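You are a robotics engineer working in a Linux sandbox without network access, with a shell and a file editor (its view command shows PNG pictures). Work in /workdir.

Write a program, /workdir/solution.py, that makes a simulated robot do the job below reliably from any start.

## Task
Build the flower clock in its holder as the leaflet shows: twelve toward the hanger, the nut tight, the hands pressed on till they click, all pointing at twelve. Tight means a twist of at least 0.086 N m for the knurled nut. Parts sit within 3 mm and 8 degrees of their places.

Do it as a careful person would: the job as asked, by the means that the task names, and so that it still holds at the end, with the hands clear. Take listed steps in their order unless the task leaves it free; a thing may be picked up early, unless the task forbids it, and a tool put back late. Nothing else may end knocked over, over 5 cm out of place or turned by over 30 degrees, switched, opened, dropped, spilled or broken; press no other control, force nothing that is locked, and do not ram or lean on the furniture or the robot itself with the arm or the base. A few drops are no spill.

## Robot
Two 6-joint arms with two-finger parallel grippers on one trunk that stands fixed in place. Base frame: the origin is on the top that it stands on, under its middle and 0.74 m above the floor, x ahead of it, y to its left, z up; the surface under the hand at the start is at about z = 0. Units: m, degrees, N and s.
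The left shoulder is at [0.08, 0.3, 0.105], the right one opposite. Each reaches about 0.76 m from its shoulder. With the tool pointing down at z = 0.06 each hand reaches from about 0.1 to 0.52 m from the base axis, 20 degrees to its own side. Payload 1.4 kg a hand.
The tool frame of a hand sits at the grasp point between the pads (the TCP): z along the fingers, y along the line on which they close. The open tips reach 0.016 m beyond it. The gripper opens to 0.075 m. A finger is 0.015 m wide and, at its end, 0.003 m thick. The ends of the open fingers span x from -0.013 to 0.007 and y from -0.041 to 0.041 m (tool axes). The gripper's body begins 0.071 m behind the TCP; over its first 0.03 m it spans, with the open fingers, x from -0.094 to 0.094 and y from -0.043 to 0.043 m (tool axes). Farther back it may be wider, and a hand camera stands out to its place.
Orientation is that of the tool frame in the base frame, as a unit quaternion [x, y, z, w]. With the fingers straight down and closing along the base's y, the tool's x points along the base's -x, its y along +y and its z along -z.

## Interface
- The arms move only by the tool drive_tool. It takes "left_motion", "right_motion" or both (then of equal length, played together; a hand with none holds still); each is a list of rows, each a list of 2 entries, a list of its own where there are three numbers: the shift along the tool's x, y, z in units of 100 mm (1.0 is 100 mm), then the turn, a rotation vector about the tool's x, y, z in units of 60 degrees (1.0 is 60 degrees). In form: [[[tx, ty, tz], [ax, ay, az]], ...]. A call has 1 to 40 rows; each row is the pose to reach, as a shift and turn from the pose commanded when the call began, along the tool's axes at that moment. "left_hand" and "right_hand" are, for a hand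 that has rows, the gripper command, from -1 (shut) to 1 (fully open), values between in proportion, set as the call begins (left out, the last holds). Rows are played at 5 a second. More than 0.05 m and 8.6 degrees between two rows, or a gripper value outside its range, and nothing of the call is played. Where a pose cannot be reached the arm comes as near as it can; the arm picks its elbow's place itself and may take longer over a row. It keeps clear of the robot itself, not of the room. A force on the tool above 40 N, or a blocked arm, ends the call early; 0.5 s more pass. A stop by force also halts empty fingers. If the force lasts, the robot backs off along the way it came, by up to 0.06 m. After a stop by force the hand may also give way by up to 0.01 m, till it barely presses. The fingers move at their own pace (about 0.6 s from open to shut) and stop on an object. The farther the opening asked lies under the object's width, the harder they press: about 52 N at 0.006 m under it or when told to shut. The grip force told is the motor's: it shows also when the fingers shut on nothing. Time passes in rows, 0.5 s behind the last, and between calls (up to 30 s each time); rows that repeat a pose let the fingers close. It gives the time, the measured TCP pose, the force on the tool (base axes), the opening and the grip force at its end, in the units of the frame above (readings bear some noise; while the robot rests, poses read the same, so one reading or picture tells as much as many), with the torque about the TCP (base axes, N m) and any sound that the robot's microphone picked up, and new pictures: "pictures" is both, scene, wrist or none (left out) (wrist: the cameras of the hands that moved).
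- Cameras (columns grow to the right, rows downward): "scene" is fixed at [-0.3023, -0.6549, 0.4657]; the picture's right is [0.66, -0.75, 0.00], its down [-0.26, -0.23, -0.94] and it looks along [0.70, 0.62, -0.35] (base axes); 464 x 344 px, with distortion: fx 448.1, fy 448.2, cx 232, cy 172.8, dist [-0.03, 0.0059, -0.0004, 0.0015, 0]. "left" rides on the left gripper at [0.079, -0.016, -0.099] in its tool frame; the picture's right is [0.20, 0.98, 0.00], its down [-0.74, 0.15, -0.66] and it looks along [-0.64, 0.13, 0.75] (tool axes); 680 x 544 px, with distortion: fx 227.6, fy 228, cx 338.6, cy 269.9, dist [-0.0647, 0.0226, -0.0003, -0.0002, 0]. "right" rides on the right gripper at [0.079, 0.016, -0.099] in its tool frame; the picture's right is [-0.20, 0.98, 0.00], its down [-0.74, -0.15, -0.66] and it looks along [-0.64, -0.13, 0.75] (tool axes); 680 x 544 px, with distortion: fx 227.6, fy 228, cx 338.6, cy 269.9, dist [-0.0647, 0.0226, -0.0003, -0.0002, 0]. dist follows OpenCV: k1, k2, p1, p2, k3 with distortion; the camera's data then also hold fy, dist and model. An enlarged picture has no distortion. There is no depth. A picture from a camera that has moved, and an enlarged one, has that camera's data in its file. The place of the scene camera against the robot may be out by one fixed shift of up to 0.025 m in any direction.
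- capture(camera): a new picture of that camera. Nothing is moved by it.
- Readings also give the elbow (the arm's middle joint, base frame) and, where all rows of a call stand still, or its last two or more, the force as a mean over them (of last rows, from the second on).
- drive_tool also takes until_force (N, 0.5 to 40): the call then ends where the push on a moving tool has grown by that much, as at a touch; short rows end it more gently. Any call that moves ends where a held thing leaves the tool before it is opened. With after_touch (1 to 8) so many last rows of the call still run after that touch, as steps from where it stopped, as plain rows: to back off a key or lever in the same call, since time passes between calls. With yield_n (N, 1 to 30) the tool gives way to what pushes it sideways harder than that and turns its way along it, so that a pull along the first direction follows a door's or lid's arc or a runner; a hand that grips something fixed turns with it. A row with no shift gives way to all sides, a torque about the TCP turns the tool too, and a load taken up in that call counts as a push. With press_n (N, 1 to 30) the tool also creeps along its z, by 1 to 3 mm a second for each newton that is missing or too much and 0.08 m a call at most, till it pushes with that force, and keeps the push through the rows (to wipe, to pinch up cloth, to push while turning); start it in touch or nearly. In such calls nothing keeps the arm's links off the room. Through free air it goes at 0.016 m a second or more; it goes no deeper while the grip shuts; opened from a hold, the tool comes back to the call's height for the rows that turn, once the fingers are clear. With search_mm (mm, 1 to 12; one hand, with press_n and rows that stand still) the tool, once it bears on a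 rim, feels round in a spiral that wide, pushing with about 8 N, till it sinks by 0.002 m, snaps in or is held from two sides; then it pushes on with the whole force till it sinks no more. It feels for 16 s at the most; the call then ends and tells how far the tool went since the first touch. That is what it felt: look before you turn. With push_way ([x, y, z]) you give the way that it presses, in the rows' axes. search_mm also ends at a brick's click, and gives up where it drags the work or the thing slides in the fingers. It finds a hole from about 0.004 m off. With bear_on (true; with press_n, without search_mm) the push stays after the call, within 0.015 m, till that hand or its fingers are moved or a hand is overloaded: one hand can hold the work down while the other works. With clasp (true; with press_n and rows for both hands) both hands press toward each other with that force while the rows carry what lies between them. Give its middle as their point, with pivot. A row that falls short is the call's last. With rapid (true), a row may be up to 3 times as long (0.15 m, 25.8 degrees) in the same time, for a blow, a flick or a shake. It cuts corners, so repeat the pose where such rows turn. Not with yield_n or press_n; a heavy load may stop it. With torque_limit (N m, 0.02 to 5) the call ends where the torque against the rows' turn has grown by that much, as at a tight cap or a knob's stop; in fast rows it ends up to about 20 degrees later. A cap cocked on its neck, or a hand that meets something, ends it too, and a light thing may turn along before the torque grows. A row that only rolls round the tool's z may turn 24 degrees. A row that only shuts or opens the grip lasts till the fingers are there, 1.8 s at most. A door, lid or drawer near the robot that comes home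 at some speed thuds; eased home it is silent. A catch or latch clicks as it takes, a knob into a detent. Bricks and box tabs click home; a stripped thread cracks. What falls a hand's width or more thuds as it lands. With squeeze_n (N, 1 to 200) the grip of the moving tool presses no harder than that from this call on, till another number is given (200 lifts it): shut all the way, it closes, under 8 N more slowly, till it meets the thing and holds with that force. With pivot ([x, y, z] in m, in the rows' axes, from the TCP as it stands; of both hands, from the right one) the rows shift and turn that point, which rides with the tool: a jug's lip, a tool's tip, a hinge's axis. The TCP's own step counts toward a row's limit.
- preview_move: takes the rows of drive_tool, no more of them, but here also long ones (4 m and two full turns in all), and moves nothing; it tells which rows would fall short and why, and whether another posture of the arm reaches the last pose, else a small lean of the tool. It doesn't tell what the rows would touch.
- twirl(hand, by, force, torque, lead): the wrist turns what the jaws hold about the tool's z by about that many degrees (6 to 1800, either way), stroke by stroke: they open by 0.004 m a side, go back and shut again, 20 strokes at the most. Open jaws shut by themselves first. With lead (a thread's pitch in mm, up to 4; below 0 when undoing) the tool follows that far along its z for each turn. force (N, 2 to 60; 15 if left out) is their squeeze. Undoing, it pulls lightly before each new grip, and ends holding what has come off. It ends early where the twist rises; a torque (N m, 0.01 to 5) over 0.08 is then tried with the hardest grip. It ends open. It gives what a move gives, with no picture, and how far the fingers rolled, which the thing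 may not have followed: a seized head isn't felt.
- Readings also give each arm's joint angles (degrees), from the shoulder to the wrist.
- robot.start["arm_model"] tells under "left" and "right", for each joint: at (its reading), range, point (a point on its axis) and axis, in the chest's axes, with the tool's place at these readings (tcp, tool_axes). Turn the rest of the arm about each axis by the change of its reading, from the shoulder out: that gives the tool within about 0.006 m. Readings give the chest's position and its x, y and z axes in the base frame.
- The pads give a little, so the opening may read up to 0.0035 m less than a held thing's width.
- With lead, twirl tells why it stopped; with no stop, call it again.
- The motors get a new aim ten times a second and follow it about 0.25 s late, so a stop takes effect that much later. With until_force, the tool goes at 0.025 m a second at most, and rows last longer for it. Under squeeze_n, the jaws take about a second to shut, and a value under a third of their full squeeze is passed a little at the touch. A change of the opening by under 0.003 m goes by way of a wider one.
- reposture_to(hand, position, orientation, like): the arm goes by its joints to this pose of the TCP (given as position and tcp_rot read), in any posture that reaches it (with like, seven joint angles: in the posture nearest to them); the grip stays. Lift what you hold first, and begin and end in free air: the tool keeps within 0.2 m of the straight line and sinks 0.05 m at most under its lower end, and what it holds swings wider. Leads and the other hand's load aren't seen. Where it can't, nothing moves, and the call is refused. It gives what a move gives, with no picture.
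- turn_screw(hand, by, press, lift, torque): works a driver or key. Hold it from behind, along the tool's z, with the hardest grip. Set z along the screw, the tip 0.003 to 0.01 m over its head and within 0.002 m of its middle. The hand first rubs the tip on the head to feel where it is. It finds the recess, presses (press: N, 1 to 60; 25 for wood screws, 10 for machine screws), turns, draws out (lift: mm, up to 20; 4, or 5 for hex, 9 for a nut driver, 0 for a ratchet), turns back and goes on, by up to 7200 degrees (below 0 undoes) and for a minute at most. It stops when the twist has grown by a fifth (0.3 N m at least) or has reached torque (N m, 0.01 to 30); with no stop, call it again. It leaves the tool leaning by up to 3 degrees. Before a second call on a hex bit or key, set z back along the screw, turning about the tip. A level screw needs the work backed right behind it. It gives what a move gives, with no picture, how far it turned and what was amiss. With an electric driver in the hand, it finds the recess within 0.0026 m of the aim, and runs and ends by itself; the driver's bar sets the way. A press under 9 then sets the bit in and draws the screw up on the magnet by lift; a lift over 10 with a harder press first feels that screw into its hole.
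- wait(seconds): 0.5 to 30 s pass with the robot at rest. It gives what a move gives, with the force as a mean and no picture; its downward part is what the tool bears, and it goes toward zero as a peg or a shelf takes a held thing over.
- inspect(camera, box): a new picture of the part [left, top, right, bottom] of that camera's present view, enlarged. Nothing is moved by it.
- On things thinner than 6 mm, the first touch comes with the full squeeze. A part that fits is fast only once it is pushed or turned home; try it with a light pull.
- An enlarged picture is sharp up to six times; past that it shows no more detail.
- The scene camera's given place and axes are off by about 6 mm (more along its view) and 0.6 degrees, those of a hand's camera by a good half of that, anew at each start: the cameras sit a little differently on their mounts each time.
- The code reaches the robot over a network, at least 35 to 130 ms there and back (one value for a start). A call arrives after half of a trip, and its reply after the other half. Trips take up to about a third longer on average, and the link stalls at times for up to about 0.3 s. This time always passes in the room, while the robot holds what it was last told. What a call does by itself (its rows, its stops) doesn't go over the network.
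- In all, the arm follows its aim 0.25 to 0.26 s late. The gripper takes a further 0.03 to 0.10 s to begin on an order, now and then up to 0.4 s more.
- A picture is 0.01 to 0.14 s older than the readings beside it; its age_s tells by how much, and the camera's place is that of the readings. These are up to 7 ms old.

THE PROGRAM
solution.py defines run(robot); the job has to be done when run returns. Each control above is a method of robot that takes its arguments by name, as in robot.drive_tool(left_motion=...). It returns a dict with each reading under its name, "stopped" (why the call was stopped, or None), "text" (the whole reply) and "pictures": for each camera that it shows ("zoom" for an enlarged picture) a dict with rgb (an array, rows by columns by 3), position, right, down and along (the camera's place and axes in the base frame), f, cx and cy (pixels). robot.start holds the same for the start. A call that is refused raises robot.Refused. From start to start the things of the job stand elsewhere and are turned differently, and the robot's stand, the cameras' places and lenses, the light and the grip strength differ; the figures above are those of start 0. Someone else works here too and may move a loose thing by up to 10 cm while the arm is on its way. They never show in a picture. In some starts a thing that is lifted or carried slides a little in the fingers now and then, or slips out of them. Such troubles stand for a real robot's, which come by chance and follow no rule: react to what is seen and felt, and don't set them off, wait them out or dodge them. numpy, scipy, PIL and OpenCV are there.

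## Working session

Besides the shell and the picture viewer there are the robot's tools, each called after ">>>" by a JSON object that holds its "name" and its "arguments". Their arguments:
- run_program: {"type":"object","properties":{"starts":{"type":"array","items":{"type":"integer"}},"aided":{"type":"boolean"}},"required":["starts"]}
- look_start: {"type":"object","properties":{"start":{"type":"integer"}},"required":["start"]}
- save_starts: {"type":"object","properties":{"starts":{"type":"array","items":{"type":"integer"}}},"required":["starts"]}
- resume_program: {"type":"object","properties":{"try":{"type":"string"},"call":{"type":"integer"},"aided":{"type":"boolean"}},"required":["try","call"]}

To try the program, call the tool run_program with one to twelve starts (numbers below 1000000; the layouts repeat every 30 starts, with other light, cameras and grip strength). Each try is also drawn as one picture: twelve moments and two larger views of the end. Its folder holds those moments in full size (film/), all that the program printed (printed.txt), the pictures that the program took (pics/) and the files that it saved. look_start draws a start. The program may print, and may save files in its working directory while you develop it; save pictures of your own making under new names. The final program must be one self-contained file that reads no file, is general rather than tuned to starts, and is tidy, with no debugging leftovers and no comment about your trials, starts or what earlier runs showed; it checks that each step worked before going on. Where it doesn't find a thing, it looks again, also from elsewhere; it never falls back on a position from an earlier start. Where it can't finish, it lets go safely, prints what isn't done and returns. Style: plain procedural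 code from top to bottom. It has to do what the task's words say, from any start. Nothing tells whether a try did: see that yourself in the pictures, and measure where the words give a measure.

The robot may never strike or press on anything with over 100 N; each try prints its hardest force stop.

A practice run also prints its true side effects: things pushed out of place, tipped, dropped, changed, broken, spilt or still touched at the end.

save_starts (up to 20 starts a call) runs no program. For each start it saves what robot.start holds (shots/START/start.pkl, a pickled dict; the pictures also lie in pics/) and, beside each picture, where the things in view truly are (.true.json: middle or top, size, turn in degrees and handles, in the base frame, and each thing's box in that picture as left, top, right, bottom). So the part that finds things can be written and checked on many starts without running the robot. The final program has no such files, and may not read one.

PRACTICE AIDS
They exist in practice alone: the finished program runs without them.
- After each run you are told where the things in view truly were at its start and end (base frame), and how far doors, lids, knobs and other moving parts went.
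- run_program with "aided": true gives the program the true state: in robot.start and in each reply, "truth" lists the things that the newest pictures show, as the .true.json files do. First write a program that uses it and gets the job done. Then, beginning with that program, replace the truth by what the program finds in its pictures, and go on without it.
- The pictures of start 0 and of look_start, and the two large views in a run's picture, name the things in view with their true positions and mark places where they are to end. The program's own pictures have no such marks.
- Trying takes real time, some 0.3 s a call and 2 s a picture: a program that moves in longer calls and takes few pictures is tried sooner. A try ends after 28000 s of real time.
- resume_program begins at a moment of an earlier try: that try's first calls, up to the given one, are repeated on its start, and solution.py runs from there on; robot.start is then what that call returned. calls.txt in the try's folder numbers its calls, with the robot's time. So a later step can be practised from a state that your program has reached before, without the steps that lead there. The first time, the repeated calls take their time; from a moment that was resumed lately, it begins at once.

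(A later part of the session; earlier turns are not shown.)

```bash
cd /workdir; cat src/a_geom.py
```

```text
"""Builds the flower clock: hanger, gasket, spacer, dial, washer, nut, then the three hands.

The arms are soft and their readings are off by millimetres, so all fits are steered by the hand
cameras.  Outlines of known shapes are matched in the pictures, and a Kalman filter keeps the arms'
errors and the poses of all things.  Lengths are in metres and joint angles in degrees.
"""
import re
from itertools import product

import cv2
import numpy as np
from scipy.spatial import ConvexHull
from scipy.spatial.transform import Rotation

MM = 0.001
DEG = np.pi / 180
SIDE = {"left": 1, "right": -1}
OTHER = {"left": "right", "right": "left"}

W = {}  # all that is known in this run: readings, commands, the filter and the things


class Unfinished(Exception):
    """A step could not be done."""


class Mishap(Exception):
    """A try at a step went wrong, and the step may be tried again."""


# ---------------------------------------------------------------- poses

def rx(a):
    c, s = np.cos(a * DEG), np.sin(a * DEG)
    return np.array([[1, 0, 0], [0, c, -s], [0, s, c]])


def ry(a):
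    c, s = np.cos(a * DEG), np.sin(a * DEG)
    return np.array([[c, 0, s], [0, 1, 0], [-s, 0, c]])


def rz(a):
    c, s = np.cos(a * DEG), np.sin(a * DEG)
    return np.array([[c, -s, 0], [s, c, 0], [0, 0, 1]])


def pose(p=(0, 0, 0), R=None):
    T = np.eye(4)
    T[:3, 3] = p
    if R is not None:
        T[:3, :3] = R
    return T


def inv(T):
    return pose(-T[:3, :3].T @ T[:3, 3], T[:3, :3].T)


def to_pose(v):
    return pose(v[:3], cv2.Rodrigues(np.array(v[3:6], float))[0])


def to_vector(T):
    R = T[:3, :3]
    a = np.array([R[2, 1] - R[1, 2], R[0, 2] - R[2, 0], R[1, 0] - R[0, 1]]) / 2
    s = np.linalg.norm(a)
    return np.r_[T[:3, 3], a * (np.arctan2(s, (np.trace(R) - 1) / 2) / s if s > 1e-12 else 1)]


def apply(T, P):
    return np.asarray(P, float) @ T[:3, :3].T + T[:3, 3]


def lifted(T, dz):
    return pose((0, 0, dz)) @ T


def wrap(a):
    return (a + 180) % 360 - 180


def yaw_of(T):
    return np.arctan2(T[1, 0], T[0, 0]) / DEG


def tilt_of(T):
    return np.arccos(np.clip(T[2, 2], -1, 1)) / DEG


def downward(yaw, lean=0.0):
    """Fingers down and closing level, their tips leaning toward the heading yaw."""
    return rz(yaw) @ ry(180 - lean)


# ---------------------------------------------------------------- the arm

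LOW = np.array([-148, -88, 22, -88, 2, -118.0])
HIGH = np.array([173, 118, 175, 88, 178, 118.0])
UPPER_ARM, FOREARM, WRIST = 0.264, np.array([0.245, 0, 0.06]), 0.074
TCP_OFFSET = np.array([0.044, 0, 0.1663])


def arm_base(hand):
    return np.array([0.06, 0.3 * SIDE[hand], 0.105])


def chain(hand, q):
    """The tool's pose, and a point and the axis of each joint from the shoulder's pitch on."""
    s = SIDE[hand]
    R = rz(-s * q[0])
    p = arm_base(hand) + R @ [0.02, 0, 0]
    joints = [(p, R[:, 1])]
    R = R @ ry(q[1])
    p = p + R[:, 2] * UPPER_ARM
    joints.append((p, R[:, 1]))
    R = R @ ry(q[2] - 90)
    p = p + R @ FOREARM
    joints.append((p, R[:, 1]))
    R = R @ ry(q[3])
    p = p + R[:, 0] * WRIST
    joints.append((p, s * R[:, 2]))
    R = R @ rz(s * (q[4] - 90))
    joints.append((p, -s * R[:, 0]))
    R = R @ rx(-s * q[5]) @ ry(90)
    return pose(p + R @ TCP_OFFSET, R), joints


def forward(hand, q):
    return chain(hand, q)[0]


def inverse(hand, T):
    """Joint angles for a tool pose, or None where it is too far."""
    s = SIDE[hand]
    w = T[:3, 3] - T[:3, :3] @ TCP_OFFSET - arm_base(hand)
    heading = np.arctan2(w[1], w[0]) / DEG
    M = rz(-heading) @ T[:3, :3] @ ry(-90)
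    pitch = np.arctan2(-M[2, 0], M[0, 0])
    u = np.hypot(w[0], w[1]) - 0.02 - WRIST * np.cos(pitch)
    v = w[2] + WRIST * np.sin(pitch)
    fore = np.linalg.norm(FOREARM)
    k = (u * u + v * v - UPPER_ARM ** 2 - fore ** 2) / (2 * UPPER_ARM * fore)
    if abs(k) > 1:
        return None
    bend = np.arccos(k)
    shoulder = (np.arctan2(u, v) - np.arctan2(fore * np.sin(bend), UPPER_ARM + fore * k)) / DEG
    elbow = (bend + np.arctan2(FOREARM[2], FOREARM[0])) / DEG
    return np.array([-s * heading, shoulder, elbow, wrap(pitch / DEG - shoulder - elbow + 90),
                     90 + s * np.arcsin(np.clip(M[1, 0], -1, 1)) / DEG,
                     -s * np.arctan2(-M[1, 2], M[1, 1]) / DEG])


def joint_room(q):
    return -99.0 if q is None else min((q - LOW).min(), (HIGH - q).min())


def gravity_load(hand, q):
    """Rough torques of the links' weight on the joints from the shoulder's pitch on."""
    T, joints = chain(hand, q)
    P = np.array([p for p, _ in joints])
    A = np.array([a for _, a in joints])
    centres = np.vstack([(P[:3] + P[1:4]) / 2, P[3], apply(T, [-0.03, 0, -0.09])])
    weights = 9.8 * np.array([1.4, 1.0, 0.47, 0.4, 0.7])
    beyond = np.triu(np.ones((5, 5))) * weights
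    lever = beyond @ centres - beyond.sum(1)[:, None] * P
    return lever[:, 0] * A[:, 1] - lever[:, 1] * A[:, 0]


def read_pose(hand):
    r = W["read"]
    return pose(r[hand + "_position"], Rotation.from_quat(r[hand + "_tcp_rot"]).as_matrix())


def read_joints(hand):
    q = inverse(hand, read_pose(hand))
    told = np.delete(np.array(W["read"][hand + "_joint angles"], float), 2)
    return told if q is None or np.abs(q - told).max() > 8 else q


def opening(hand):
    return W["read"][hand + "_width"]


# ---------------------------------------------------------------- the filter

# Per arm: joint offsets, sag under load, place of the foot, place of the tool, and a part that
# holds only near the posture in which it was seen.
PASSING = np.array([0.6 * MM] * 3 + [0.2 * DEG] * 3)
ARM_SIGMA = np.r_[[2.0] * 6, 0.15, 0.2, 0.8, 0.8, 1.5, [4 * MM] * 3, [0.7 * DEG] * 2,
                  [0.6 * MM] * 3, [0.3 * DEG] * 3, PASSING]
ARM_AT = {"left": 0, "right": len(ARM_SIGMA)}


def start_filter(names):
    n = 2 * len(ARM_SIGMA)
    W["at"] = {name: n + 6 * k for k, name in enumerate(names)}
    W["x"] = np.zeros(n + 6 * len(names))
    W["P"] = np.diag(np.r_[ARM_SIGMA, ARM_SIGMA, np.zeros(6 * len(names))] ** 2)
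    W["things"] = {}
    W["last_seen"] = {hand: read_joints(hand) for hand in SIDE}


def arm_slots(hand):
    return np.arange(len(ARM_SIGMA)) + ARM_AT[hand]


def thing_slots(name):
    return np.arange(6) + W["at"][name]


def tool_pose(hand, q=None, x=None):
    """Where the tool truly is at these joint readings."""
    q = read_joints(hand) if q is None else q
    e = (W["x"] if x is None else x)[arm_slots(hand)]
    T = forward(hand, q + e[:6] + np.r_[0, e[6:11] * gravity_load(hand, q)])
    foot = pose(arm_base(hand))
    return foot @ to_pose(np.r_[e[11:16], 0]) @ inv(foot) @ T @ to_pose(e[16:22] + e[22:28])


def joints_for(hand, T):
    """The joint readings at which the tool truly is at T, or None."""
    aim = T
    for _ in range(5):
        q = inverse(hand, aim)
        if q is None:
            aim = pose((arm_base(hand) - aim[:3, 3]) * 0.02) @ aim
            continue
        miss = inv(tool_pose(hand, q)) @ T
        aim = aim @ miss
    return inverse(hand, aim) if q is not None else None


def thing_pose(name, x=None):
    thing = W["things"][name]
    T = thing["origin"] @ to_pose((W["x"] if x is None else x)[thing_slots(name)])
    if thing["on"] in SIDE:
        return tool_pose(thing["on"], None, x) @ T
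    return thing_pose(thing["on"], x) @ T if thing["on"] else T


def is_on(name, other):
    return name in W["things"] and W["things"][name]["on"] == other


def slots_behind(name):
    if name in SIDE:
        return arm_slots(name)
    if name is None:
        return np.zeros(0, int)
    return np.r_[thing_slots(name), slots_behind(W["things"][name]["on"])]


def frame(name, x=None):
    if name in SIDE:
        return tool_pose(name, None, x)
    return np.eye(4) if name is None else thing_pose(name, x)


def relative(a, b):
    """The pose of b seen from a, and how it changes (in b's axes) with the filter's state."""
    T = inv(frame(a)) @ frame(b)
    H = np.zeros((6, len(W["x"])))
    for i in np.setxor1d(slots_behind(a), slots_behind(b)):
        x = W["x"].copy()
        x[i] += 1e-5
        H[:, i] = to_vector(inv(T) @ inv(frame(a, x)) @ frame(b, x)) / 1e-5
    return T, H


def spread(side, up, tilt, turn):
    """Standard deviations of a pose, from millimetres and degrees."""
    return np.array([side * MM, side * MM, up * MM, tilt * DEG, tilt * DEG, turn * DEG])


def suppose(name, on, T, sigma):
    """Forgets what was known of a thing and takes it to be about at T on another."""
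    i = thing_slots(name)
    W["things"][name] = {"on": on, "origin": T}
    W["x"][i] = 0
    W["P"][i, :] = W["P"][:, i] = 0
    W["P"][i, i] = sigma ** 2


def doubt(name, sigma):
    """Allows that a thing has shifted; what the pads grip by its sides can only slide along them."""
    thing, i = W["things"][name], thing_slots(name)
    ways = np.diag(sigma)
    if thing["on"] in SIDE and name != DIAL:
        closing = thing["origin"][1, :3]
        ways[:3] -= np.outer(closing, closing) @ ways[:3]
        ways[3:, 3:5] = np.outer(closing, closing) @ ways[3:, 3:5]
    W["P"][np.ix_(i, i)] += ways @ ways.T


def displace(name, change):
    """Takes a thing to have moved by a pose given in its own frame."""
    hand_over(name, W["things"][name]["on"])
    W["things"][name]["origin"] = W["things"][name]["origin"] @ change


def hand_over(name, on):
    """From now on the thing moves with another thing or with a hand."""
    T, H = relative(on, name)
    i = thing_slots(name)
    F = np.eye(len(W["x"]))
    F[i] = H
    W["P"] = F @ W["P"] @ F.T
    W["x"][i] = 0
    W["things"][name] = {"on": on, "origin": T}


def belief():
    return W["x"].copy(), W["P"].copy(), dict(W["things"])


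def go_back_to(earlier):
    W["x"], W["P"], W["things"] = earlier[0].copy(), earlier[1].copy(), dict(earlier[2])


def fade(hand, least=0.0):
    """What was learnt of an arm's error near one posture fades as the arm moves on."""
    q = read_joints(hand)
    keep = np.exp(-least - np.linalg.norm((q - W["last_seen"][hand]) * [1, 1, 1, 0.7, 0.5, 0.3]) / 25)
    i = arm_slots(hand)[-6:]
    W["x"][i] *= keep
    W["P"][i, :] *= keep
    W["P"][:, i] *= keep
    W["P"][i, i] += (1 - keep ** 2) * PASSING ** 2
    W["last_seen"][hand] = q


def learn(H, shift, information):
    """Takes in a relative pose that was fitted with the filter's own prediction as its prior."""
    P = W["P"]
    C = H @ P @ H.T + 1e-14 * np.eye(6)
    W["x"] = W["x"] + P @ H.T @ np.linalg.solve(C, shift)
    P = P - P @ H.T @ np.linalg.solve(np.eye(6) + information @ C, information) @ H @ P
    W["P"] = (P + P.T) / 2
```

```bash
cd /workdir; cat src/c_vision.py
```

```text
# ---------------------------------------------------------------- pictures

def call(control, **arguments):
    reply = getattr(W["robot"], control)(**arguments)
    if "left_position" in reply:
        W["read"] = reply
    for sound in re.findall(r"snap|pop", " ".join(re.findall(r"^heard.*", reply["text"], re.M))):
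        W["clicked"] = sound == "snap"
    return reply


def nominal_mount(hand):
    """The hand camera in the tool's frame, as built."""
    s = SIDE[hand]
    along = np.array([-0.6432, 0.1328 * s, 0.7541])
    along /= np.linalg.norm(along)
    right = np.array([0.2025 * s, 0.9793, 0])
    right -= along * (right @ along)
    right /= np.linalg.norm(right)
    return pose((0.079, -0.0163 * s, -0.0987), np.c_[right, np.cross(along, right), along])


def camera_pose(hand):
    return tool_pose(hand) @ W["mount"][hand]


def project(lens, P):
    """Pixels of points that are given in the camera's frame."""
    z = np.maximum(P[..., 2], 1e-3)
    x, y = P[..., 0] / z, P[..., 1] / z
    if "dist" in lens:
        k1, k2, p1, p2 = lens["dist"][:4]
        r2 = np.minimum(x * x + y * y, 5)
        k = 1 + k1 * r2 + k2 * r2 * r2
        x, y = x * k + 2 * p1 * x * y + p2 * (r2 + 2 * x * x), y * k + p1 * (r2 + 2 * y * y) + 2 * p2 * x * y
    return np.stack([lens["cx"] + lens["f"] * x, lens["cy"] + lens.get("fy", lens["f"]) * y], -1)


def prepared(hand, picture):
    picture = dict(picture, hand=hand, zoom=picture["f"] / W["lens"][hand]["f"])
    picture["image"] = cv2.GaussianBlur(picture["rgb"].astype(np.float32), (0, 0), 0.7)
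    return picture


def wide_picture(hand):
    fade(hand, 0.02)
    return prepared(hand, call("capture", camera=hand)["pictures"][hand])


def close_picture(hand, point, span):
    """An enlarged picture that is about span metres wide at a point."""
    fade(hand, 0.02)
    lens = W["lens"][hand]
    P = apply(inv(camera_pose(hand)), point)
    size = np.array(lens["rgb"].shape[1::-1])
    half = np.clip(span * lens["f"] / max(P[2], 0.02), 114, 500) / 2 * np.array([1, 0.8])
    middle = np.clip(project(lens, P), half, size - half - 1)
    box = [int(v) for v in (*(middle - half), *(middle + half))]
    return prepared(hand, call("inspect", camera=hand, box=box)["pictures"]["zoom"])


def blueness(rgb):
    return 300 * (rgb[..., 2] - rgb[..., 0]) / (rgb.sum(-1) + 20)


def sample(image, pixels):
    flat = pixels.reshape(-1, pixels.shape[-2], 2).astype(np.float32)
    values = np.concatenate([cv2.remap(image, part, None, cv2.INTER_LINEAR, borderMode=cv2.BORDER_REPLICATE)
                             for part in np.array_split(flat, len(flat) // 30000 + 1)])
    return values.reshape(pixels.shape[:-1] + image.shape[2:])


def in_frame(picture, pixels, margin=4):
    height, width = picture["rgb"].shape[:2]
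    u, v = pixels[..., 0], pixels[..., 1]
    return (u > margin) & (u < width - margin) & (v > margin) & (v < height - margin)


def crosses(solid, eye, points, margin):
    """Which of the rays from the points to the eye run through a convex solid."""
    depth = points @ solid[:, :3].T + solid[:, 3] - margin
    rate = eye @ solid[:, :3].T + solid[:, 3] - margin - depth
    t = -depth / np.where(np.abs(rate) < 1e-12, 1e-12, rate)
    return np.where(rate < 0, t, 0).max(1).clip(0) < np.where(rate >= 0, t, 1).min(1).clip(None, 1)


def behind(pieces, eye, points):
    """Which points are hidden from the eye by solids, each given with its pose and a margin."""
    out = np.zeros(len(points), bool)
    for T, solid, grown in pieces:
        back = inv(T)
        out |= crosses(solid, apply(back, eye), apply(back, points), grown)
    return out


def behind_things(eye, points, own=None):
    return behind([(thing_pose(name), solid, -0.4 * MM if name == own else 0.3 * MM)
                   for name in W["things"] for solid in SOLIDS[name]], eye, points)


def hidden(hand, points, own=None, eye=None):
    """Which points are hidden from a hand's camera by the arms or by the things known.

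    With eye, the camera is taken to be there, clear of its own gripper.
    """
    sides = list(SIDE) if eye is None else [OTHER[hand]]
    eye = camera_pose(hand)[:3, 3] if eye is None else eye
    pieces = []
    for side in sides:
        T, grown = tool_pose(side), 0.7 * MM if side == hand else 2 * MM
        pieces += [(T, solid, grown) for solid in ([PALM_SOLID] if side == hand else PALM_SOLIDS)]
        pieces += [(T @ pose((0, s * opening(side) / 2, 0)), solid, grown) for s in (1, -1) for solid in FINGER_SOLIDS[s]]
    out = behind(pieces, eye, points) | behind_things(eye, points, own)
    rays = points - eye
    for ball in np.vstack(link_balls(OTHER[hand], read_joints(OTHER[hand]))):
        nearest = rays * np.clip(rays @ (ball[:3] - eye) / (rays * rays).sum(1), 0, 1)[:, None]
        out |= np.linalg.norm(eye + nearest - ball[:3], axis=1) < ball[3]
    return out


# ---------------------------------------------------------------- matching outlines

def outline_pixels(picture, T, edges):
    """Pixels and outward normals of an outline, and how far each point moves along its normal as T varies."""
    points = edges[:, :3]
    pixels = project(picture, apply(T, points))
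    along = project(picture, apply(T, points + 1e-5 * edges[:, 3:6])) - pixels
    normals = np.c_[-along[:, 1], along[:, 0]] / (np.linalg.norm(along, axis=1, keepdims=True) + 1e-12)
    slide = np.stack([((project(picture, apply(T, points + 1e-5 * e)) - pixels) * normals).sum(1) / 1e-5 for e in np.eye(3)], 1)
    return pixels, normals, np.hstack([slide, np.cross(points, slide)])


def contrast(inner, outer, inside):
    """How much two colours look like the two sides of an edge."""
    scale = 130 / (np.maximum(inner, outer).mean(-1) + 40)
    return np.select([inside == ANY, inside == WHITER],
                     [np.linalg.norm(inner - outer, axis=-1) * scale, 1.7 * (inner.min(-1) - outer.min(-1)) * scale],
                     inside * (blueness(inner) - blueness(outer)))


def nearest_edges(picture, pixels, normals, inside, reach):
    """For each point, how far along its normal the best edge within reach lies, and its strength."""
    steps = np.arange(-np.ceil(reach.max()) - 1.5, np.ceil(reach.max()) + 1.6, 0.5)
    line_up = pixels[:, None] + steps[:, None] * normals[:, None]
    across = np.c_[normals[:, 1], -normals[:, 0]][:, None]
    colours = sum(sample(picture["image"], line_up + k * across) for k in (-1.2, 0, 1.2)) / 3
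    strength = contrast(colours[:, :-4], colours[:, 4:], inside[:, None])
    sharp = np.linalg.norm(colours[:, :-4] - colours[:, 4:], axis=-1)
    steps, rows = steps[2:-2], np.arange(len(pixels))
    peaks = (strength >= np.roll(strength, 1, 1)) & (strength >= np.roll(strength, -1, 1))
    peaks[:, [0, -1]] = False
    ratio = steps / reach[:, None]
    worth = np.where(peaks & (np.abs(ratio) <= 1), np.sqrt(strength.clip(0)) * np.exp(-0.7 * ratio ** 2), 0)
    best = worth.argmax(1)
    found = np.where(worth[rows, best] > 0, strength[rows, best], 0)
    best = np.where(np.abs(np.arange(len(steps)) - best[:, None]) <= 2, sharp, 0).argmax(1).clip(1, len(steps) - 2)
    a, b, c = (sharp[rows, best + k] for k in (-1, 0, 1))
    return steps[best] + 0.25 * np.clip((a - c) / np.minimum(a - 2 * b + c, -1e-6), -2, 2), found


def best_shift(picture, T, edges, C):
    """Slides an outline over the picture as far as its uncertainty allows; gives the likeliest change of pose."""
    pixels, normals, _ = outline_pixels(picture, T, edges)
    middle = edges[:, :3].mean(0)
    G = np.stack([(project(picture, apply(T @ to_pose(1e-5 * e), middle)) - project(picture, apply(T, middle))) / 1e-5
                  for e in np.eye(6)], 1)
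    S = G @ C @ G.T + 0.3 * np.eye(2)
    reach = np.minimum(3.5 * np.sqrt(np.diag(S)), 150)
    step = max(1.0, reach.max() / 22)
    grid = np.stack(np.meshgrid(*[np.arange(-np.ceil(r / step), np.ceil(r / step) + 1) * step for r in reach]), -1).reshape(-1, 2)
    image = picture["image"] if step < 1.5 else cv2.GaussianBlur(picture["image"], (0, 0), step / 2)
    at, gap = pixels + grid[:, None], max(1.5, step) * normals
    across = np.c_[gap[:, 1], -gap[:, 0]]
    score = contrast(sample(image, at - gap), sample(image, at + gap), edges[:, 6])
    score -= contrast(sample(image, at - across), sample(image, at + across), ANY) * (edges[:, 6] == ANY)
    score = np.tanh(score / 20).mean(1) - 0.006 * ((grid @ np.linalg.inv(S)) * grid).sum(1)
    return C @ G.T @ np.linalg.solve(S, grid[score.argmax()])


def match(picture, T, C, edges_at, noise):
    """Fits an outline's pose near T, whose covariance is C.

    Gives the change of pose, the information gained, the outline's points and which of them were found.
    """
    scale, edges = picture["zoom"] ** 0.6, edges_at(T)
    nothing = np.zeros(6), np.zeros((6, 6)), np.zeros((1, 3)), np.zeros(1, bool)
    if len(edges) < 10:
        return nothing
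    change = best_shift(picture, T, edges, C)
    prior = np.linalg.inv(C + 1e-14 * np.eye(6))
    J = outline_pixels(picture, T, edges)[2]
    wide = np.percentile(np.sqrt(((J @ C) * J).sum(1)), 80)
    for k, reach in enumerate(np.geomspace(np.clip(wide, 2.5 * scale, 16), 1.3 * scale, 7 if wide > 4 * scale else 4)):
        if k in (0, 2):
            edges = edges_at(T @ to_pose(change))
            if len(edges) < 10:
                return nothing
        pixels, normals, J = outline_pixels(picture, T @ to_pose(change), edges)
        offset, strength = nearest_edges(picture, pixels, normals, edges[:, 6], np.full(len(edges), reach))
        trust = np.clip((strength - 3) / 10, 0, 1) / (noise * scale) ** 2
        step = np.zeros(6)
        for _ in range(5):
            miss = offset - J @ step
            weight = trust / (1 + (miss / (0.45 * reach)) ** 2) ** 2
            information = J.T @ (J * weight[:, None])
            step = np.linalg.solve(information + prior, J.T @ (weight * offset) - prior @ change)
        change = to_vector(to_pose(change) @ to_pose(step))
    ahead = 1.5 * np.c_[normals[:, 1], -normals[:, 0]]
    at = (pixels + offset[:, None] * normals)[None]
    lengthwise = contrast(sample(picture["image"], at - ahead), sample(picture["image"], at + ahead), ANY)[0]
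    found = (np.abs(offset - J @ step) < 0.7 * scale) & (strength > np.maximum(5, 1.1 * lengthwise))
    return change, information, edges[:, :3], found


def visible_outline(picture, name, T):
    """The part of a thing's outline that shows in a picture when the thing is at T in the camera's frame."""
    edges = outline(name, inv(T)[:3, 3])
    if is_on(name, picture["hand"]):
        edges[edges[:, 6] == WHITER, 6] = ANY
    P = apply(T, edges[:, :3])
    edges = edges[in_frame(picture, project(picture, P), 6) & (P[:, 2] > 0.03) & (np.hypot(P[:, 0], P[:, 1]) < 1.7 * P[:, 2])]
    return edges[~hidden(picture["hand"], apply(thing_pose(name), edges[:, :3]), name)]


def shown(hand, name):
    """The share of a thing's outline that nothing should hide from a hand's camera."""
    T = thing_pose(name)
    return 1 - hidden(hand, apply(T, outline(name, apply(inv(T), camera_pose(hand)[:3, 3]))[:, :3]), name).mean()


def sighting(picture, name):
    """Which points of a thing's outline are found near where it is expected, and what the filter can learn from them.

    Tells also which of the points belong to a pointer.
    """
    hand = picture["hand"]
    T, H = relative(hand, name)
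    C = H @ W["P"] @ H.T
    change, information, points, found = match(picture, inv(W["mount"][hand]) @ T, C,
                                               lambda at: visible_outline(picture, name, at), 0.8)
    surprise = change @ np.linalg.solve(C + 1e-14 * np.eye(6), change)
    on_pointer = points[:, 0] > (RADIUS[name] + MM if name in POINTER else np.inf)
    return found & (surprise < 50), on_pointer, (H, change, information)


def leeway(name):
    """How far a part may have shifted unnoticed."""
    on = W["things"][name]["on"]
    if on in SIDE:
        return spread(2.5, 2.5, 8, 8)
    return {"movement": spread(0.5, 3, 5, 8), None: spread(3, 0.5, 2, 8)}.get(on, spread(2, 1, 5, 8))


def try_guess(pictures, name, looseness, turn, least):
    """Fits a thing, loosened and turned, to pictures; tells which points were found: of all, and of its pointer."""
    if turn:
        displace(name, pose(R=rz(turn)))
    if looseness:
        doubt(name, looseness * leeway(name))
    found, pointed = [], []
    for picture in pictures:
        hits, on_pointer, lesson = sighting(picture, name)
        found.append(hits)
        pointed.append(hits[on_pointer])
        if hits.mean() >= least:
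            learn(*lesson)
    return np.concatenate(found), np.concatenate(pointed)


def see(picture, name, least=0.5, shifted=False, also=()):
    """Looks for a thing where it is expected or, if it may have shifted, around there; tells whether it was found.

    Further pictures have to agree on the same pose.  A clock hand is taken to have turned only where
    more of its pointer shows that way; W["pointer seen"] tells whether that showed at all.
    """
    guesses = [(0, 0)] + [(0.35, 0), (1, 0)] * shifted
    guesses += [(0.35, s * turn) for turn in range(7, 181, 7) for s in (1, -1)] * (shifted and name in POINTER)
    before = after = belief()
    best, share, most, seen = -np.inf, 0, 5, False
    for looseness, turn in guesses:
        if share > 0.85 and (seen or name not in POINTER) or seen and abs(turn) > 21:
            break
        go_back_to(before)
        found, pointed = try_guess((picture, *also), name, looseness, turn, least)
        most = most if turn else max(most, pointed.sum())
        evidence = found.sum() - 0.7 * (~found).sum() - 4 * (turn != 0)
        if evidence > best + 0.13 * len(found) and (not turn or pointed.sum() > most + 4):
            best, share, after = evidence, found.mean(), belief()
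            seen = share >= least and pointed.sum() > max(7, 0.45 * len(pointed))
    go_back_to(after if share >= least else before)
    W["pointer seen"] = seen
    return share >= least


def read_dial(picture):
    """Turns the dial, as it is known, to where its marks show; tells whether the yellow twelve was among them."""
    angles = np.arange(360)
    points = apply(thing_pose(DIAL), np.stack([ring_points(r, HEIGHT[DIAL], 360) for r in np.linspace(0.046, 0.054, 7)]))
    pixels = project(picture, apply(inv(camera_pose(picture["hand"])), points))
    showing = (in_frame(picture, pixels) & ~hidden(picture["hand"], points.reshape(-1, 3), DIAL).reshape(7, -1)).all(0)
    if showing.sum() < 90:
        return False
    colours = sample(picture["image"], pixels)
    light = colours.mean(-1)
    light = np.clip((light - np.median(light[:, showing])) / 60, 0, 1) * showing
    yellow = np.clip(colours[..., :2].min(-1) - 1.25 * colours[..., 2] - 15, 0, None).mean(0) * showing
    apart = np.abs(wrap(angles[:, None] - angles - 0.5))
    spots = (apart < 2) @ light[2:5].mean(0) - ((apart > 3) & (apart < 7)) @ light.mean(0)
    dots = sum(np.roll(spots, -30 * hour) for hour in range(12) if hour % 3)
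    twelve = (apart < 10) @ yellow + 0.1 * np.clip(10 - apart, 0, None) @ yellow
    found = twelve.max() > 40
    near = apart[twelve.argmax()] < 14 if found else apart[0] < 40
    turn = wrap(np.where(near, dots, -99).argmax())
    if abs(turn) > 1 and (found or dots[turn] > 4):
        displace(DIAL, pose(R=rz(turn)))
        doubt(DIAL, spread(0.2, 0, 0.3, 1))
    return found


def find_mount(hand, picture):
    """Corrects the camera's place on the gripper by the outline of the open fingers."""
    edges, C = finger_outline(hand, FULL_OPENING), W["mount_doubt"][hand]
    for depth in (0,) if W["mounted"][hand] else (0, -6, 6, -12, 12):
        T = pose((0, 0, depth * MM)) @ inv(W["mount"][hand])
        change, information, _, found = match(picture, T, C, lambda at: edges, 0.6)
        if found.mean() > 0.85:
            W["mount"][hand] = inv(T @ to_pose(change))
            W["mount_doubt"][hand] = np.linalg.inv(np.linalg.inv(C) + information)
            W["mounted"][hand] = True
            return


def start_cameras():
    W["lens"] = {hand: W["robot"].start["pictures"][hand] for hand in SIDE}
    W["mount"] = {hand: nominal_mount(hand) for hand in SIDE}
    W["mounted"] = {hand: False for hand in SIDE}
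    W["mount_doubt"] = {}
    sigma = np.r_[2.5 * MM, 2.5 * MM, 4.5 * MM, [0.25 * DEG] * 3]
    for hand, T in W["mount"].items():
        A = np.stack([to_vector(T @ to_pose(1e-5 * e) @ inv(T)) / 1e-5 for e in np.eye(6)], 1)
        W["mount_doubt"][hand] = A @ np.diag(sigma ** 2) @ A.T


# ---------------------------------------------------------------- finding the boards and the holder

SEARCH_BAND = {"dial board": (0.12, 0.64), "holder": (-0.2, 0.3), "hands board": (-0.52, 0.04)}  # along y


def frame_points(half_x, half_y, z, n):
    return slab_outline((half_x, half_y, z), z, (0, 0, 1), n)[:, :3]


def fixture_pattern(name):
    """Points about a fixture, each with whether it is painted (1) or bare wood (-1)."""
    if name == "holder":
        rings = [(frame_points(0.054, 0.054, PLATE[2], 6), 1), (frame_points(0.08, 0.08, 0, 6), -0.7),
                 (frame_points(0.018, 0.018, CASE[2], 3), 1), (frame_points(0.038, 0.038, 0.036, 4), -1)]
    else:
        rings = [(frame_points(BOARD[0] - 0.014, BOARD[1] - 0.014, BOARD[2], 8), 1),
                 (frame_points(0.05, 0.06, BOARD[2], 3), 1), (frame_points(BOARD[0] + 0.014, BOARD[1] + 0.014, 0, 8), -1)]
    return np.vstack([p for p, _ in rings]), np.concatenate([np.full(len(p), float(v)) for p, v in rings])


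def gripper_mask(picture):
    """True where the picture shows the hand's own gripper."""
    hand = picture["hand"]
    mask = np.zeros(picture["rgb"].shape[:2], np.uint8)
    pieces = [c * [1, s, 1] + [0, s * opening(hand) / 2, 0] for c in FINGER_PIECES for s in (1, -1)]
    pieces.append(box_corners((-0.085, -0.055, -0.13), (0.008, 0.055, -0.058)))
    lens = {key: picture[key] for key in ("f", "cx", "cy")}
    for corners in pieces:
        P = apply(inv(W["mount"][hand]), corners)
        cv2.fillConvexPoly(mask, cv2.convexHull(project(lens, P).astype(np.int32)), 1)
    return cv2.dilate(mask, np.ones((7, 7), np.uint8)) > 0


def paint_map(picture):
    """1 where the picture is bluer than the table's wood, -1 on wood, 0 where the gripper is."""
    blue = cv2.GaussianBlur(blueness(picture["image"]), (0, 0), 1.5)
    free = ~gripper_mask(picture)
    wood = np.percentile(blue[:len(blue) // 2][free[:len(blue) // 2]], 25)
    return (np.clip((blue - wood - 42) / 15, -1, 1) * free).astype(np.float32)


def fixture_guesses(picture, name):
    """The likeliest places of a fixture in a wide picture, best first."""
    points, kinds = fixture_pattern(name)
    paint, back = paint_map(picture), inv(camera_pose(picture["hand"]))
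    places = np.array([[x, y, 0] for x in np.arange(0.16, 0.52, 0.01) for y in np.arange(*SEARCH_BAND[name], 0.01)])
    guesses = []
    for yaw in np.arange(-16, 17, 8) if name == "holder" else np.arange(-48, 49, 6):
        P = apply(back, places[:, None] + points @ rz(yaw).T)
        pixels = project(picture, P)
        score = (sample(paint, pixels) * (in_frame(picture, pixels) & (P[..., 2] > 0.03))) @ kinds / np.abs(kinds).sum()
        guesses += [(score[i], pose(places[i], rz(yaw))) for i in np.argsort(-score)[:8]]
    kept = []
    for score, T in sorted(guesses, key=lambda g: -g[0]):
        if score > 0.3 and all(np.linalg.norm(T[:3, 3] - K[:3, 3]) > 0.025 for K in kept):
            kept.append(T)
    return kept[:3]


def peg_pose(name):
    return pose(np.array(PARTS[name][5]) * MM)


def find_fixture(picture, name):
    """Searches a wide picture for a fixture, and expects what belongs on it to be there."""
    before = belief()
    for T in fixture_guesses(picture, name):
        suppose(name, None, T, spread(10, 0.05, 0.02, 4))
        if name == "holder" and "movement" not in W["things"]:
            suppose("movement", name, np.eye(4), spread(0.4, 0.15, 0.1, 0.7))
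        for part in PARTS:
            if PARTS[part][4] == name and name not in before[2]:
                suppose(part, name, peg_pose(part), spread(0.7, 0.1, 0.3, 1.5))
        if see(picture, name, 0.6):
            return True
        go_back_to(before)
    return False


# ---------------------------------------------------------------- finding loose parts

def ground(points):
    """The height of what a part would lie on at these places."""
    height = np.zeros(points.shape[:-1])
    for name, size in (("dial board", BOARD), ("hands board", BOARD), ("holder", PLATE), ("holder", BLOCK), ("movement", CASE)):
        if name in W["things"]:
            height[(np.abs(apply(inv(thing_pose(name)), points)[..., :2]) < size[:2]).all(-1)] = size[2]
    for name in (SPACER, DIAL):
        if is_on(name, "movement"):
            middle = thing_pose(name)[:3, 3]
            height[np.linalg.norm((points - middle)[..., :2], axis=-1) < RADIUS[name]] = middle[2] + HEIGHT[name]
    return height


def leaflet_gap(points):
    """About how far points stay from the leaflet, which leans back behind the holder."""
    x, y = thing_pose("holder")[:2, 3] if "holder" in W["things"] else (0.3, 0.05)
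    ahead = (x + 0.135 + 0.42 * points[..., 2] - points[..., 0]) * 0.92
    return np.maximum.reduce([ahead, np.abs(points[..., 1] - y) - 0.34, points[..., 2] - 0.27])


def shape_guesses(picture, name, middle, reach, cell, height=None):
    """Poses near a place at which the picture, as seen from straight above, has edges like a part's; best first."""
    steps = np.arange(-reach, reach, cell)
    places = np.stack(np.meshgrid(middle[0] + steps, middle[1] + steps, 0), -1)[:, :, 0]
    places[..., 2] = ground(places) if height is None else height
    P = apply(inv(camera_pose(picture["hand"])), places + [0, 0, POINTER_TOP if name in POINTER else HEIGHT[name]])
    pixels = project(picture, P)
    showing = in_frame(picture, pixels) & (np.hypot(P[..., 0], P[..., 1]) < 1.7 * P[..., 2]) & (leaflet_gap(places) > -0.015)
    showing &= sample(gripper_mask(picture).astype(np.float32), pixels) == 0
    view = cv2.GaussianBlur(np.log(sample(picture["image"], pixels) + 30), (0, 0), 0.8)
    down, across = np.gradient(view, axis=(0, 1))
    slope = across + 1j * down
    grain = (slope ** 2).sum(-1) / ((np.abs(slope) ** 2).sum(-1) + 0.05 ** 2) * showing
    edges = outline(name, np.array([1e-3, 0, 1]))
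    half = int(np.hypot(edges[:, 0], edges[:, 1]).max() / cell) + 2
    scores, yaws = [], [0] if is_round(name) or name == DIAL else np.arange(0, 360, 6)
    for yaw in yaws:
        column, row = ((edges[:, :3] @ rz(yaw).T)[:, :2] / cell + half).round().astype(int).T
        kernel = np.zeros((2 * half + 1, 2 * half + 1), complex)
        np.add.at(kernel, (row, column), -((edges[:, 3:6] @ rz(yaw).T) @ [1, 1j, 0]) ** 2 / len(edges))
        scores.append(sum(cv2.filter2D(part(grain).astype(np.float32), -1, part(kernel), borderType=cv2.BORDER_CONSTANT)
                          for part in (np.real, np.imag)))
    score, turn = np.max(scores, 0) * showing, np.argmax(scores, 0)
    peaks = np.argwhere((score > 0.2) & (score == cv2.dilate(score, np.ones((15, 15), np.uint8))))
    return [pose(places[i, j], rz(yaws[turn[i, j]])) for i, j in sorted(peaks, key=lambda peak: -score[tuple(peak)])[:12]]


def explained(hand, name, T):
    """Whether what shows at a guessed pose is something else that is known."""
    pegs = [apply(thing_pose(row[4]), peg_pose(part)[:3, 3] * [1, 1, z]) for part, row in PARTS.items()
            if row[4] in W["things"] for z in (0.4, 1)]
    eye = camera_pose(hand)[:3, 3]
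    ray = (T[:3, 3] - eye) / np.linalg.norm(T[:3, 3] - eye)
    return (min(np.linalg.norm(np.cross(p - eye, ray)) for p in [*pegs, seat_pose(NUT)[:3, 3]]) < 6 * MM
            or hidden(hand, apply(T, SURFACE[name] + [0, 0, 2 * MM])).mean() > 0.45)


def find_near(hand, name, place, on=None):
    """Looks closely for a part that lies about at a place, loose or with its hole over a pin of another thing."""
    size = np.ptp(SURFACE[name], axis=0).max()
    picture = close_picture(hand, place, size + 0.08)
    for T in shape_guesses(picture, name, place, size + 0.015, 0.6 * MM, place[2] if on else None)[:2]:
        if not on or np.linalg.norm(T[:3, 3] - place) < 5 * MM:
            suppose(name, on, inv(frame(on)) @ T, spread(2, 1.5, 4, 0.1 if is_round(name) else 4))
            if name == DIAL and see(picture, name):
                read_dial(picture)
            if shown(hand, name) > 0.6 and see(picture, name, 0.7):
                return True
            del W["things"][name]
    return False


def find_loose(picture, name):
    """Searches a wide picture for a part that lies about."""
    hand = picture["hand"]
    guesses = [T for T in shape_guesses(picture, name, camera_pose(hand)[:2, 3], 0.36, 1.4 * MM) if not explained(hand, name, T)]
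    return any(find_near(hand, name, T[:3, 3]) for T in guesses[:3])


def in_view(picture, point):
    P = apply(inv(camera_pose(picture["hand"])), point)
    return 0.05 < P[2] and np.linalg.norm(P) < 0.35 and in_frame(picture, project(picture, P), 20)
```

```bash
cd /workdir; cat src/b_shapes.py; 
```

```text
# ---------------------------------------------------------------- shapes

# A part's origin is the middle of its hole's lower end; its x points to twelve.
# radius, height, radius of the hole if its edge shows well, height of the seat on the clock, board, place on it (all mm)
PARTS = {
    "steel hanger": (15.0, 1.0, 4.4, 56.0, "dial board", (-59, 75, 20)),
    "rubber gasket": (12.0, 2.5, 5.0, 57.0, "dial board", (70, 75, 20)),
    "dial spacer": (20.0, 8.0, 4.5, 59.5, None, None),
    "flowered dial": (60.0, 1.2, 4.3, 67.5, "dial board", (-35, -50, 63)),
    "brass washer": (9.3, 1.6, 4.7, 68.7, "hands board", (0, 85, 20)),
    "knurled nut": (9.2, 8.0, 5.0, 70.3, "hands board", (-60, 85, 20)),
    "hour hand": (6.05, 5.0, 0.0, 80.0, "hands board", (-45, 30, 20)),
    "minute hand": (6.05, 5.0, 0.0, 85.0, "hands board", (-45, -30, 20)),
    "second hand": (6.05, 4.8, 0.0, 90.0, "hands board", (-45, -90, 20)),
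}
RADIUS, HEIGHT, HOLE, SEAT = ({name: row[k] * MM for name, row in PARTS.items()} for k in range(4))
HANGER, GASKET, SPACER, DIAL, WASHER, NUT = list(PARTS)[:6]
FIXTURES = ("holder", "movement", "dial board", "hands board")
# Half of a pointer's outline as (length, half width), and the height of its upper face
POINTER = {
    "hour hand": np.array([[6, 2.25], [23.8, 3.87], [34.4, 0.3]]) * MM,
    "minute hand": np.array([[6, 1.82], [33.7, 3.1], [48.9, 0.3]]) * MM,
    "second hand": np.array([[6, 0.77], [35.7, 1.32], [51.4, 0.3]]) * MM,
}
POINTER_TOP = 0.8 * MM
HANGER_CORNERS = np.array([[40, 3, 12.15], [-6, 7, 8.15], [-6, -7, 8.15], [40, -3, 12.15]]) * MM  # x, y, radius
DIAL_DOTS = np.array([rz(30 * hour)[:2, 0] * 0.05 for hour in range(12) if hour % 3])
# Steps of the movement's shaft: radius, foot, top
SHAFT = np.array([[3.9, 56, 80], [2.6, 80, 85], [1.7, 85, 90], [0.9, 90, 94]]) * MM
SHAFT_TIP = SHAFT[-1, 2]
THREAD_START, PITCH = 76.3 * MM, 1.0 * MM
BOARD = np.array([110, 120, 8]) * MM
PLATE, BLOCK, CASE = np.array([[65, 65, 7.4], [39.2, 39.2, 48.4], [28, 28, 55.2]]) * MM
# Corners of a finger: tool x, distance behind its pad, tool z
FINGER = np.array([[5.26, 0, 16], [5.91, 2.74, 16.91], [6.06, 7.64, -11.33], [6.59, 21.65, -46],
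                   [-5.07, 0, 16], [-17.76, 0, 2.13], [-40.59, 1.62, -23.46]]) * MM
TIP = 16 * MM
FULL_OPENING = 0.075
ANY, BLUER, WARMER, WHITER = 0, 1, -1, 2


def is_round(name):
    return name in (GASKET, SPACER, WASHER, NUT)


def box_corners(low, high):
    return np.array([[x, y, z] for x in (low[0], high[0]) for y in (low[1], high[1]) for z in (low[2], high[2])])


def slab_corners(size, foot=0.0):
    return box_corners((-size[0], -size[1], foot), size)


def disc_corners(radius, low, high, at=(0, 0)):
    a = np.arange(16) * np.pi / 8
    return np.array([[at[0] + radius * np.cos(t), at[1] + radius * np.sin(t), z] for t in a for z in (low, high)])


def faces(corners):
    return np.unique(ConvexHull(corners).equations.round(7), axis=0)


def solids_of(name):
    """Convex pieces of a thing, as far as they hide others."""
    if name == "holder":
        return [slab_corners(BLOCK)]
    if name == "movement":
        return [slab_corners(CASE, BLOCK[2])] + [disc_corners(*step) for step in SHAFT]
    if name == "dial board":
        return [disc_corners(0.012, 0, 0.063, np.array(PARTS[DIAL][5]) * MM)]
    if name == "hands board":
        return []
    if name == HANGER:
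        return [np.vstack([disc_corners(r, 0, HEIGHT[name], (x, y)) for x, y, r in HANGER_CORNERS])]
    pieces = [disc_corners(RADIUS[name], 0, HEIGHT[name])]
    if name in POINTER:
        pieces.append([[x, s * y, z] for x, y in POINTER[name] for s in (1, -1) for z in (0, POINTER_TOP)])
    return pieces


SOLIDS = {name: [faces(c) for c in solids_of(name)] for name in (*FIXTURES, *PARTS)}
FINGER_PIECES = [np.vstack([FINGER[[0, 1, 2, 4, 5]], np.array([[6, 0, -12], [-5, 2.5, 16]]) * MM]),
                 np.vstack([FINGER[[2, 3, 5, 6]], np.array([[6, 0, -11], [8, 0, -60], [8, 27, -56], [8, 20, -72],
                                                            [-65, 0, -50], [-65, 12, -60]]) * MM])]
FINGER_SOLIDS = {s: [faces(c * [1, s, 1]) for c in FINGER_PIECES] for s in (1, -1)}
PALM_SOLID = faces(box_corners((-0.085, -0.047, -0.2), (0.008, 0.047, -0.058)))
PALM = [box_corners((-0.094, -0.045, -0.12), (0.01, 0.045, -0.071)), box_corners((-0.08, -0.036, -0.2), (-0.008, 0.036, -0.12)),
        box_corners((-0.01, -0.03, -0.125), (0.094, 0.03, -0.084))]
PALM_SOLIDS = [faces(corners) for corners in PALM]


def balls(points, radius):
    return np.c_[points, np.full(len(points), radius)]


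def link_balls(hand, q):
    """Balls that cover an arm: those of its foot and upper arm, and those from the elbow to the wrist."""
    shoulder, elbow, wrist, swivel, _ = (p for p, _ in chain(hand, q)[1])
    foot = arm_base(hand) * [1, 1, 0.3]
    return (balls(np.vstack([foot, np.linspace(shoulder, elbow, 7)]), 0.042),
            balls(np.vstack([np.linspace(elbow, wrist, 7), swivel]), 0.04))


def finger_corners(width):
    return np.vstack([c * [1, s, 1] + [0, s * width / 2, 0] for c in FINGER_PIECES for s in (1, -1)])


def line(a, b, n, margin=0.06):
    """Points of an outline, each with its direction."""
    a, b = np.array(a, float), np.array(b, float)
    t = np.linspace(margin, 1 - margin, n)[:, None]
    return np.hstack([a + (b - a) * t, np.tile((b - a) / np.linalg.norm(b - a), (n, 1))])


def arc(radius, z, start, end, n, at=(0, 0)):
    a = start + (end - start) * (np.arange(n) + 0.5) / n
    c, s, o = np.cos(a), np.sin(a), np.zeros(n)
    return np.c_[at[0] + radius * c, at[1] + radius * s, o + z, -s, c, o]


def ring_points(radius, z, n, at=(0, 0)):
    return arc(radius, z, 0, 2 * np.pi, n, at)[:, :3]


def slab_outline(size, foot, eye, n, upright=False, lower=True):
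    x, y, top = size
    corners = [(x, y), (-x, y), (-x, -y), (x, -y)]
    facing = [eye[1] > y, eye[0] < -x, eye[1] < -y, eye[0] > x]
    parts = []
    for i in range(4):
        a, b = corners[i], corners[(i + 1) % 4]
        if lower or not facing[i]:
            z = foot if facing[i] else top
            parts.append(line((*a, z), (*b, z), n))
        if upright and facing[i] != facing[i - 1]:
            parts.append(line((*a, top), (*a, foot), n // 2, 0.15) if facing[i] else line((*a, foot), (*a, top), n // 2, 0.15))
    return np.vstack(parts)


def flanks(radius, low, high, eye, n):
    """The two upright lines that bound a cylinder as seen from the eye."""
    toward = np.arctan2(eye[1], eye[0])
    half = np.arccos(min(radius / max(np.hypot(eye[0], eye[1]), 1e-6), 1))
    feet = [radius * np.array([np.cos(a), np.sin(a)]) for a in (toward + half, toward - half)]
    return np.vstack([line((*foot, low), (*foot, high), n, 0.1) for foot in feet])


def marked(points, inside=ANY):
    """Adds how the inside of an outline, which runs anticlockwise, differs from the outside."""
    return np.c_[points, np.full(len(points), inside)]


def outline(name, eye):
    """The edges of a thing that show from the eye, all in the thing's own frame."""
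    near = np.arctan2(eye[1], eye[0])
    if name in ("dial board", "hands board"):
        return marked(slab_outline(BOARD, 0, eye, 40), BLUER)
    if name == "holder":
        block = slab_outline(BLOCK, PLATE[2], eye, 20, upright=True)
        behind = eye + (block[:, :3] - eye) * ((eye[2] - PLATE[2]) / (eye[2] - block[:, 2]))[:, None]
        on_plate = np.abs(behind[:, :2]).max(1) < PLATE[0] - 3 * MM
        return np.vstack([marked(slab_outline(PLATE, 0, eye, 24), BLUER), marked(block[on_plate], WARMER)])
    if name == "movement":
        edges = [flanks(r, low + 0.5 * MM, top - MM, eye, n) for (r, low, top), n in zip(SHAFT, (14, 4, 4, 3))]
        edges += [arc(r, low, near - 1.1, near + 1.1, 7) for r, low, _ in SHAFT[1:3]]
        return marked(np.vstack(edges))
    radius, height = RADIUS[name], HEIGHT[name]
    if name == HANGER:
        edges = []
        for k, (x, y, r) in enumerate(HANGER_CORNERS):
            out, (u, v, s) = rz(90 * k + 90)[:, 0], HANGER_CORNERS[(k + 1) % 4]
            edges += [arc(r, 0, k * np.pi / 2, (k + 1) * np.pi / 2, 6, (x, y)),
                      line([x, y, 0] + r * out, [u, v, 0] + s * out, (14, 6, 14, 3)[k])]
        edges = np.vstack(edges)
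        edges[:, 2] = height * (np.cross(edges[:, 3:], eye - edges[:, :3])[:, 2] > 0)
        holes = [arc(HOLE[name], height, 0, 2 * np.pi, 16), arc(HOLE[name], height, 0.7, 2 * np.pi - 0.7, 12, (0.038, 0))]
        return marked(np.vstack([edges, *holes]))
    n, bevel = 60 if name == DIAL else 20, 0.35 * MM * (name in POINTER)
    edges = [arc(radius, bevel, near - 1.5, near + 1.5, n), arc(radius, height - bevel, near + 1.5, near + 2 * np.pi - 1.5, n)]
    if height > 4 * MM:
        edges.append(flanks(radius, 0.5 * MM, height - 0.5 * MM, eye, 4))
    if HOLE[name]:
        edges.append(arc(HOLE[name], height, 0, 2 * np.pi, 16))
    if name == DIAL:
        edges += [arc(1.8 * MM, height, 0, 2 * np.pi, 6, dot) for dot in DIAL_DOTS]
    if name not in POINTER:
        return marked(np.vstack(edges))
    shape = np.c_[POINTER[name], [POINTER_TOP / 2] * 3]
    edges[1] = edges[1][(edges[1][:, 0] < 0) | (np.abs(edges[1][:, 1]) > shape[0, 1] + MM)]
    sides = [line(a, b, 9, 0.1) for side in (shape * [1, -1, 1], shape[::-1]) for a, b in zip(side, side[1:])]
    return np.vstack([marked(np.vstack(edges)), marked(np.vstack(sides), WARMER if name == "second hand" else WHITER)])


def finger_outline(hand, width):
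    edges = []
    for s in (1, -1):
        P = np.c_[FINGER[:, 0], s * (width / 2 + FINGER[:, 1]), FINGER[:, 2]]
        edges += [line(P[a], P[b], n, margin) for a, b, n, margin in
                  [(0, 1, 3, 0.3), (1, 2, 14, 0.1), (2, 3, 14, 0.1), (0, 4, 6, 0.2), (4, 5, 10, 0.1), (5, 6, 8, 0.1)]]
    return marked(np.vstack(edges))
```

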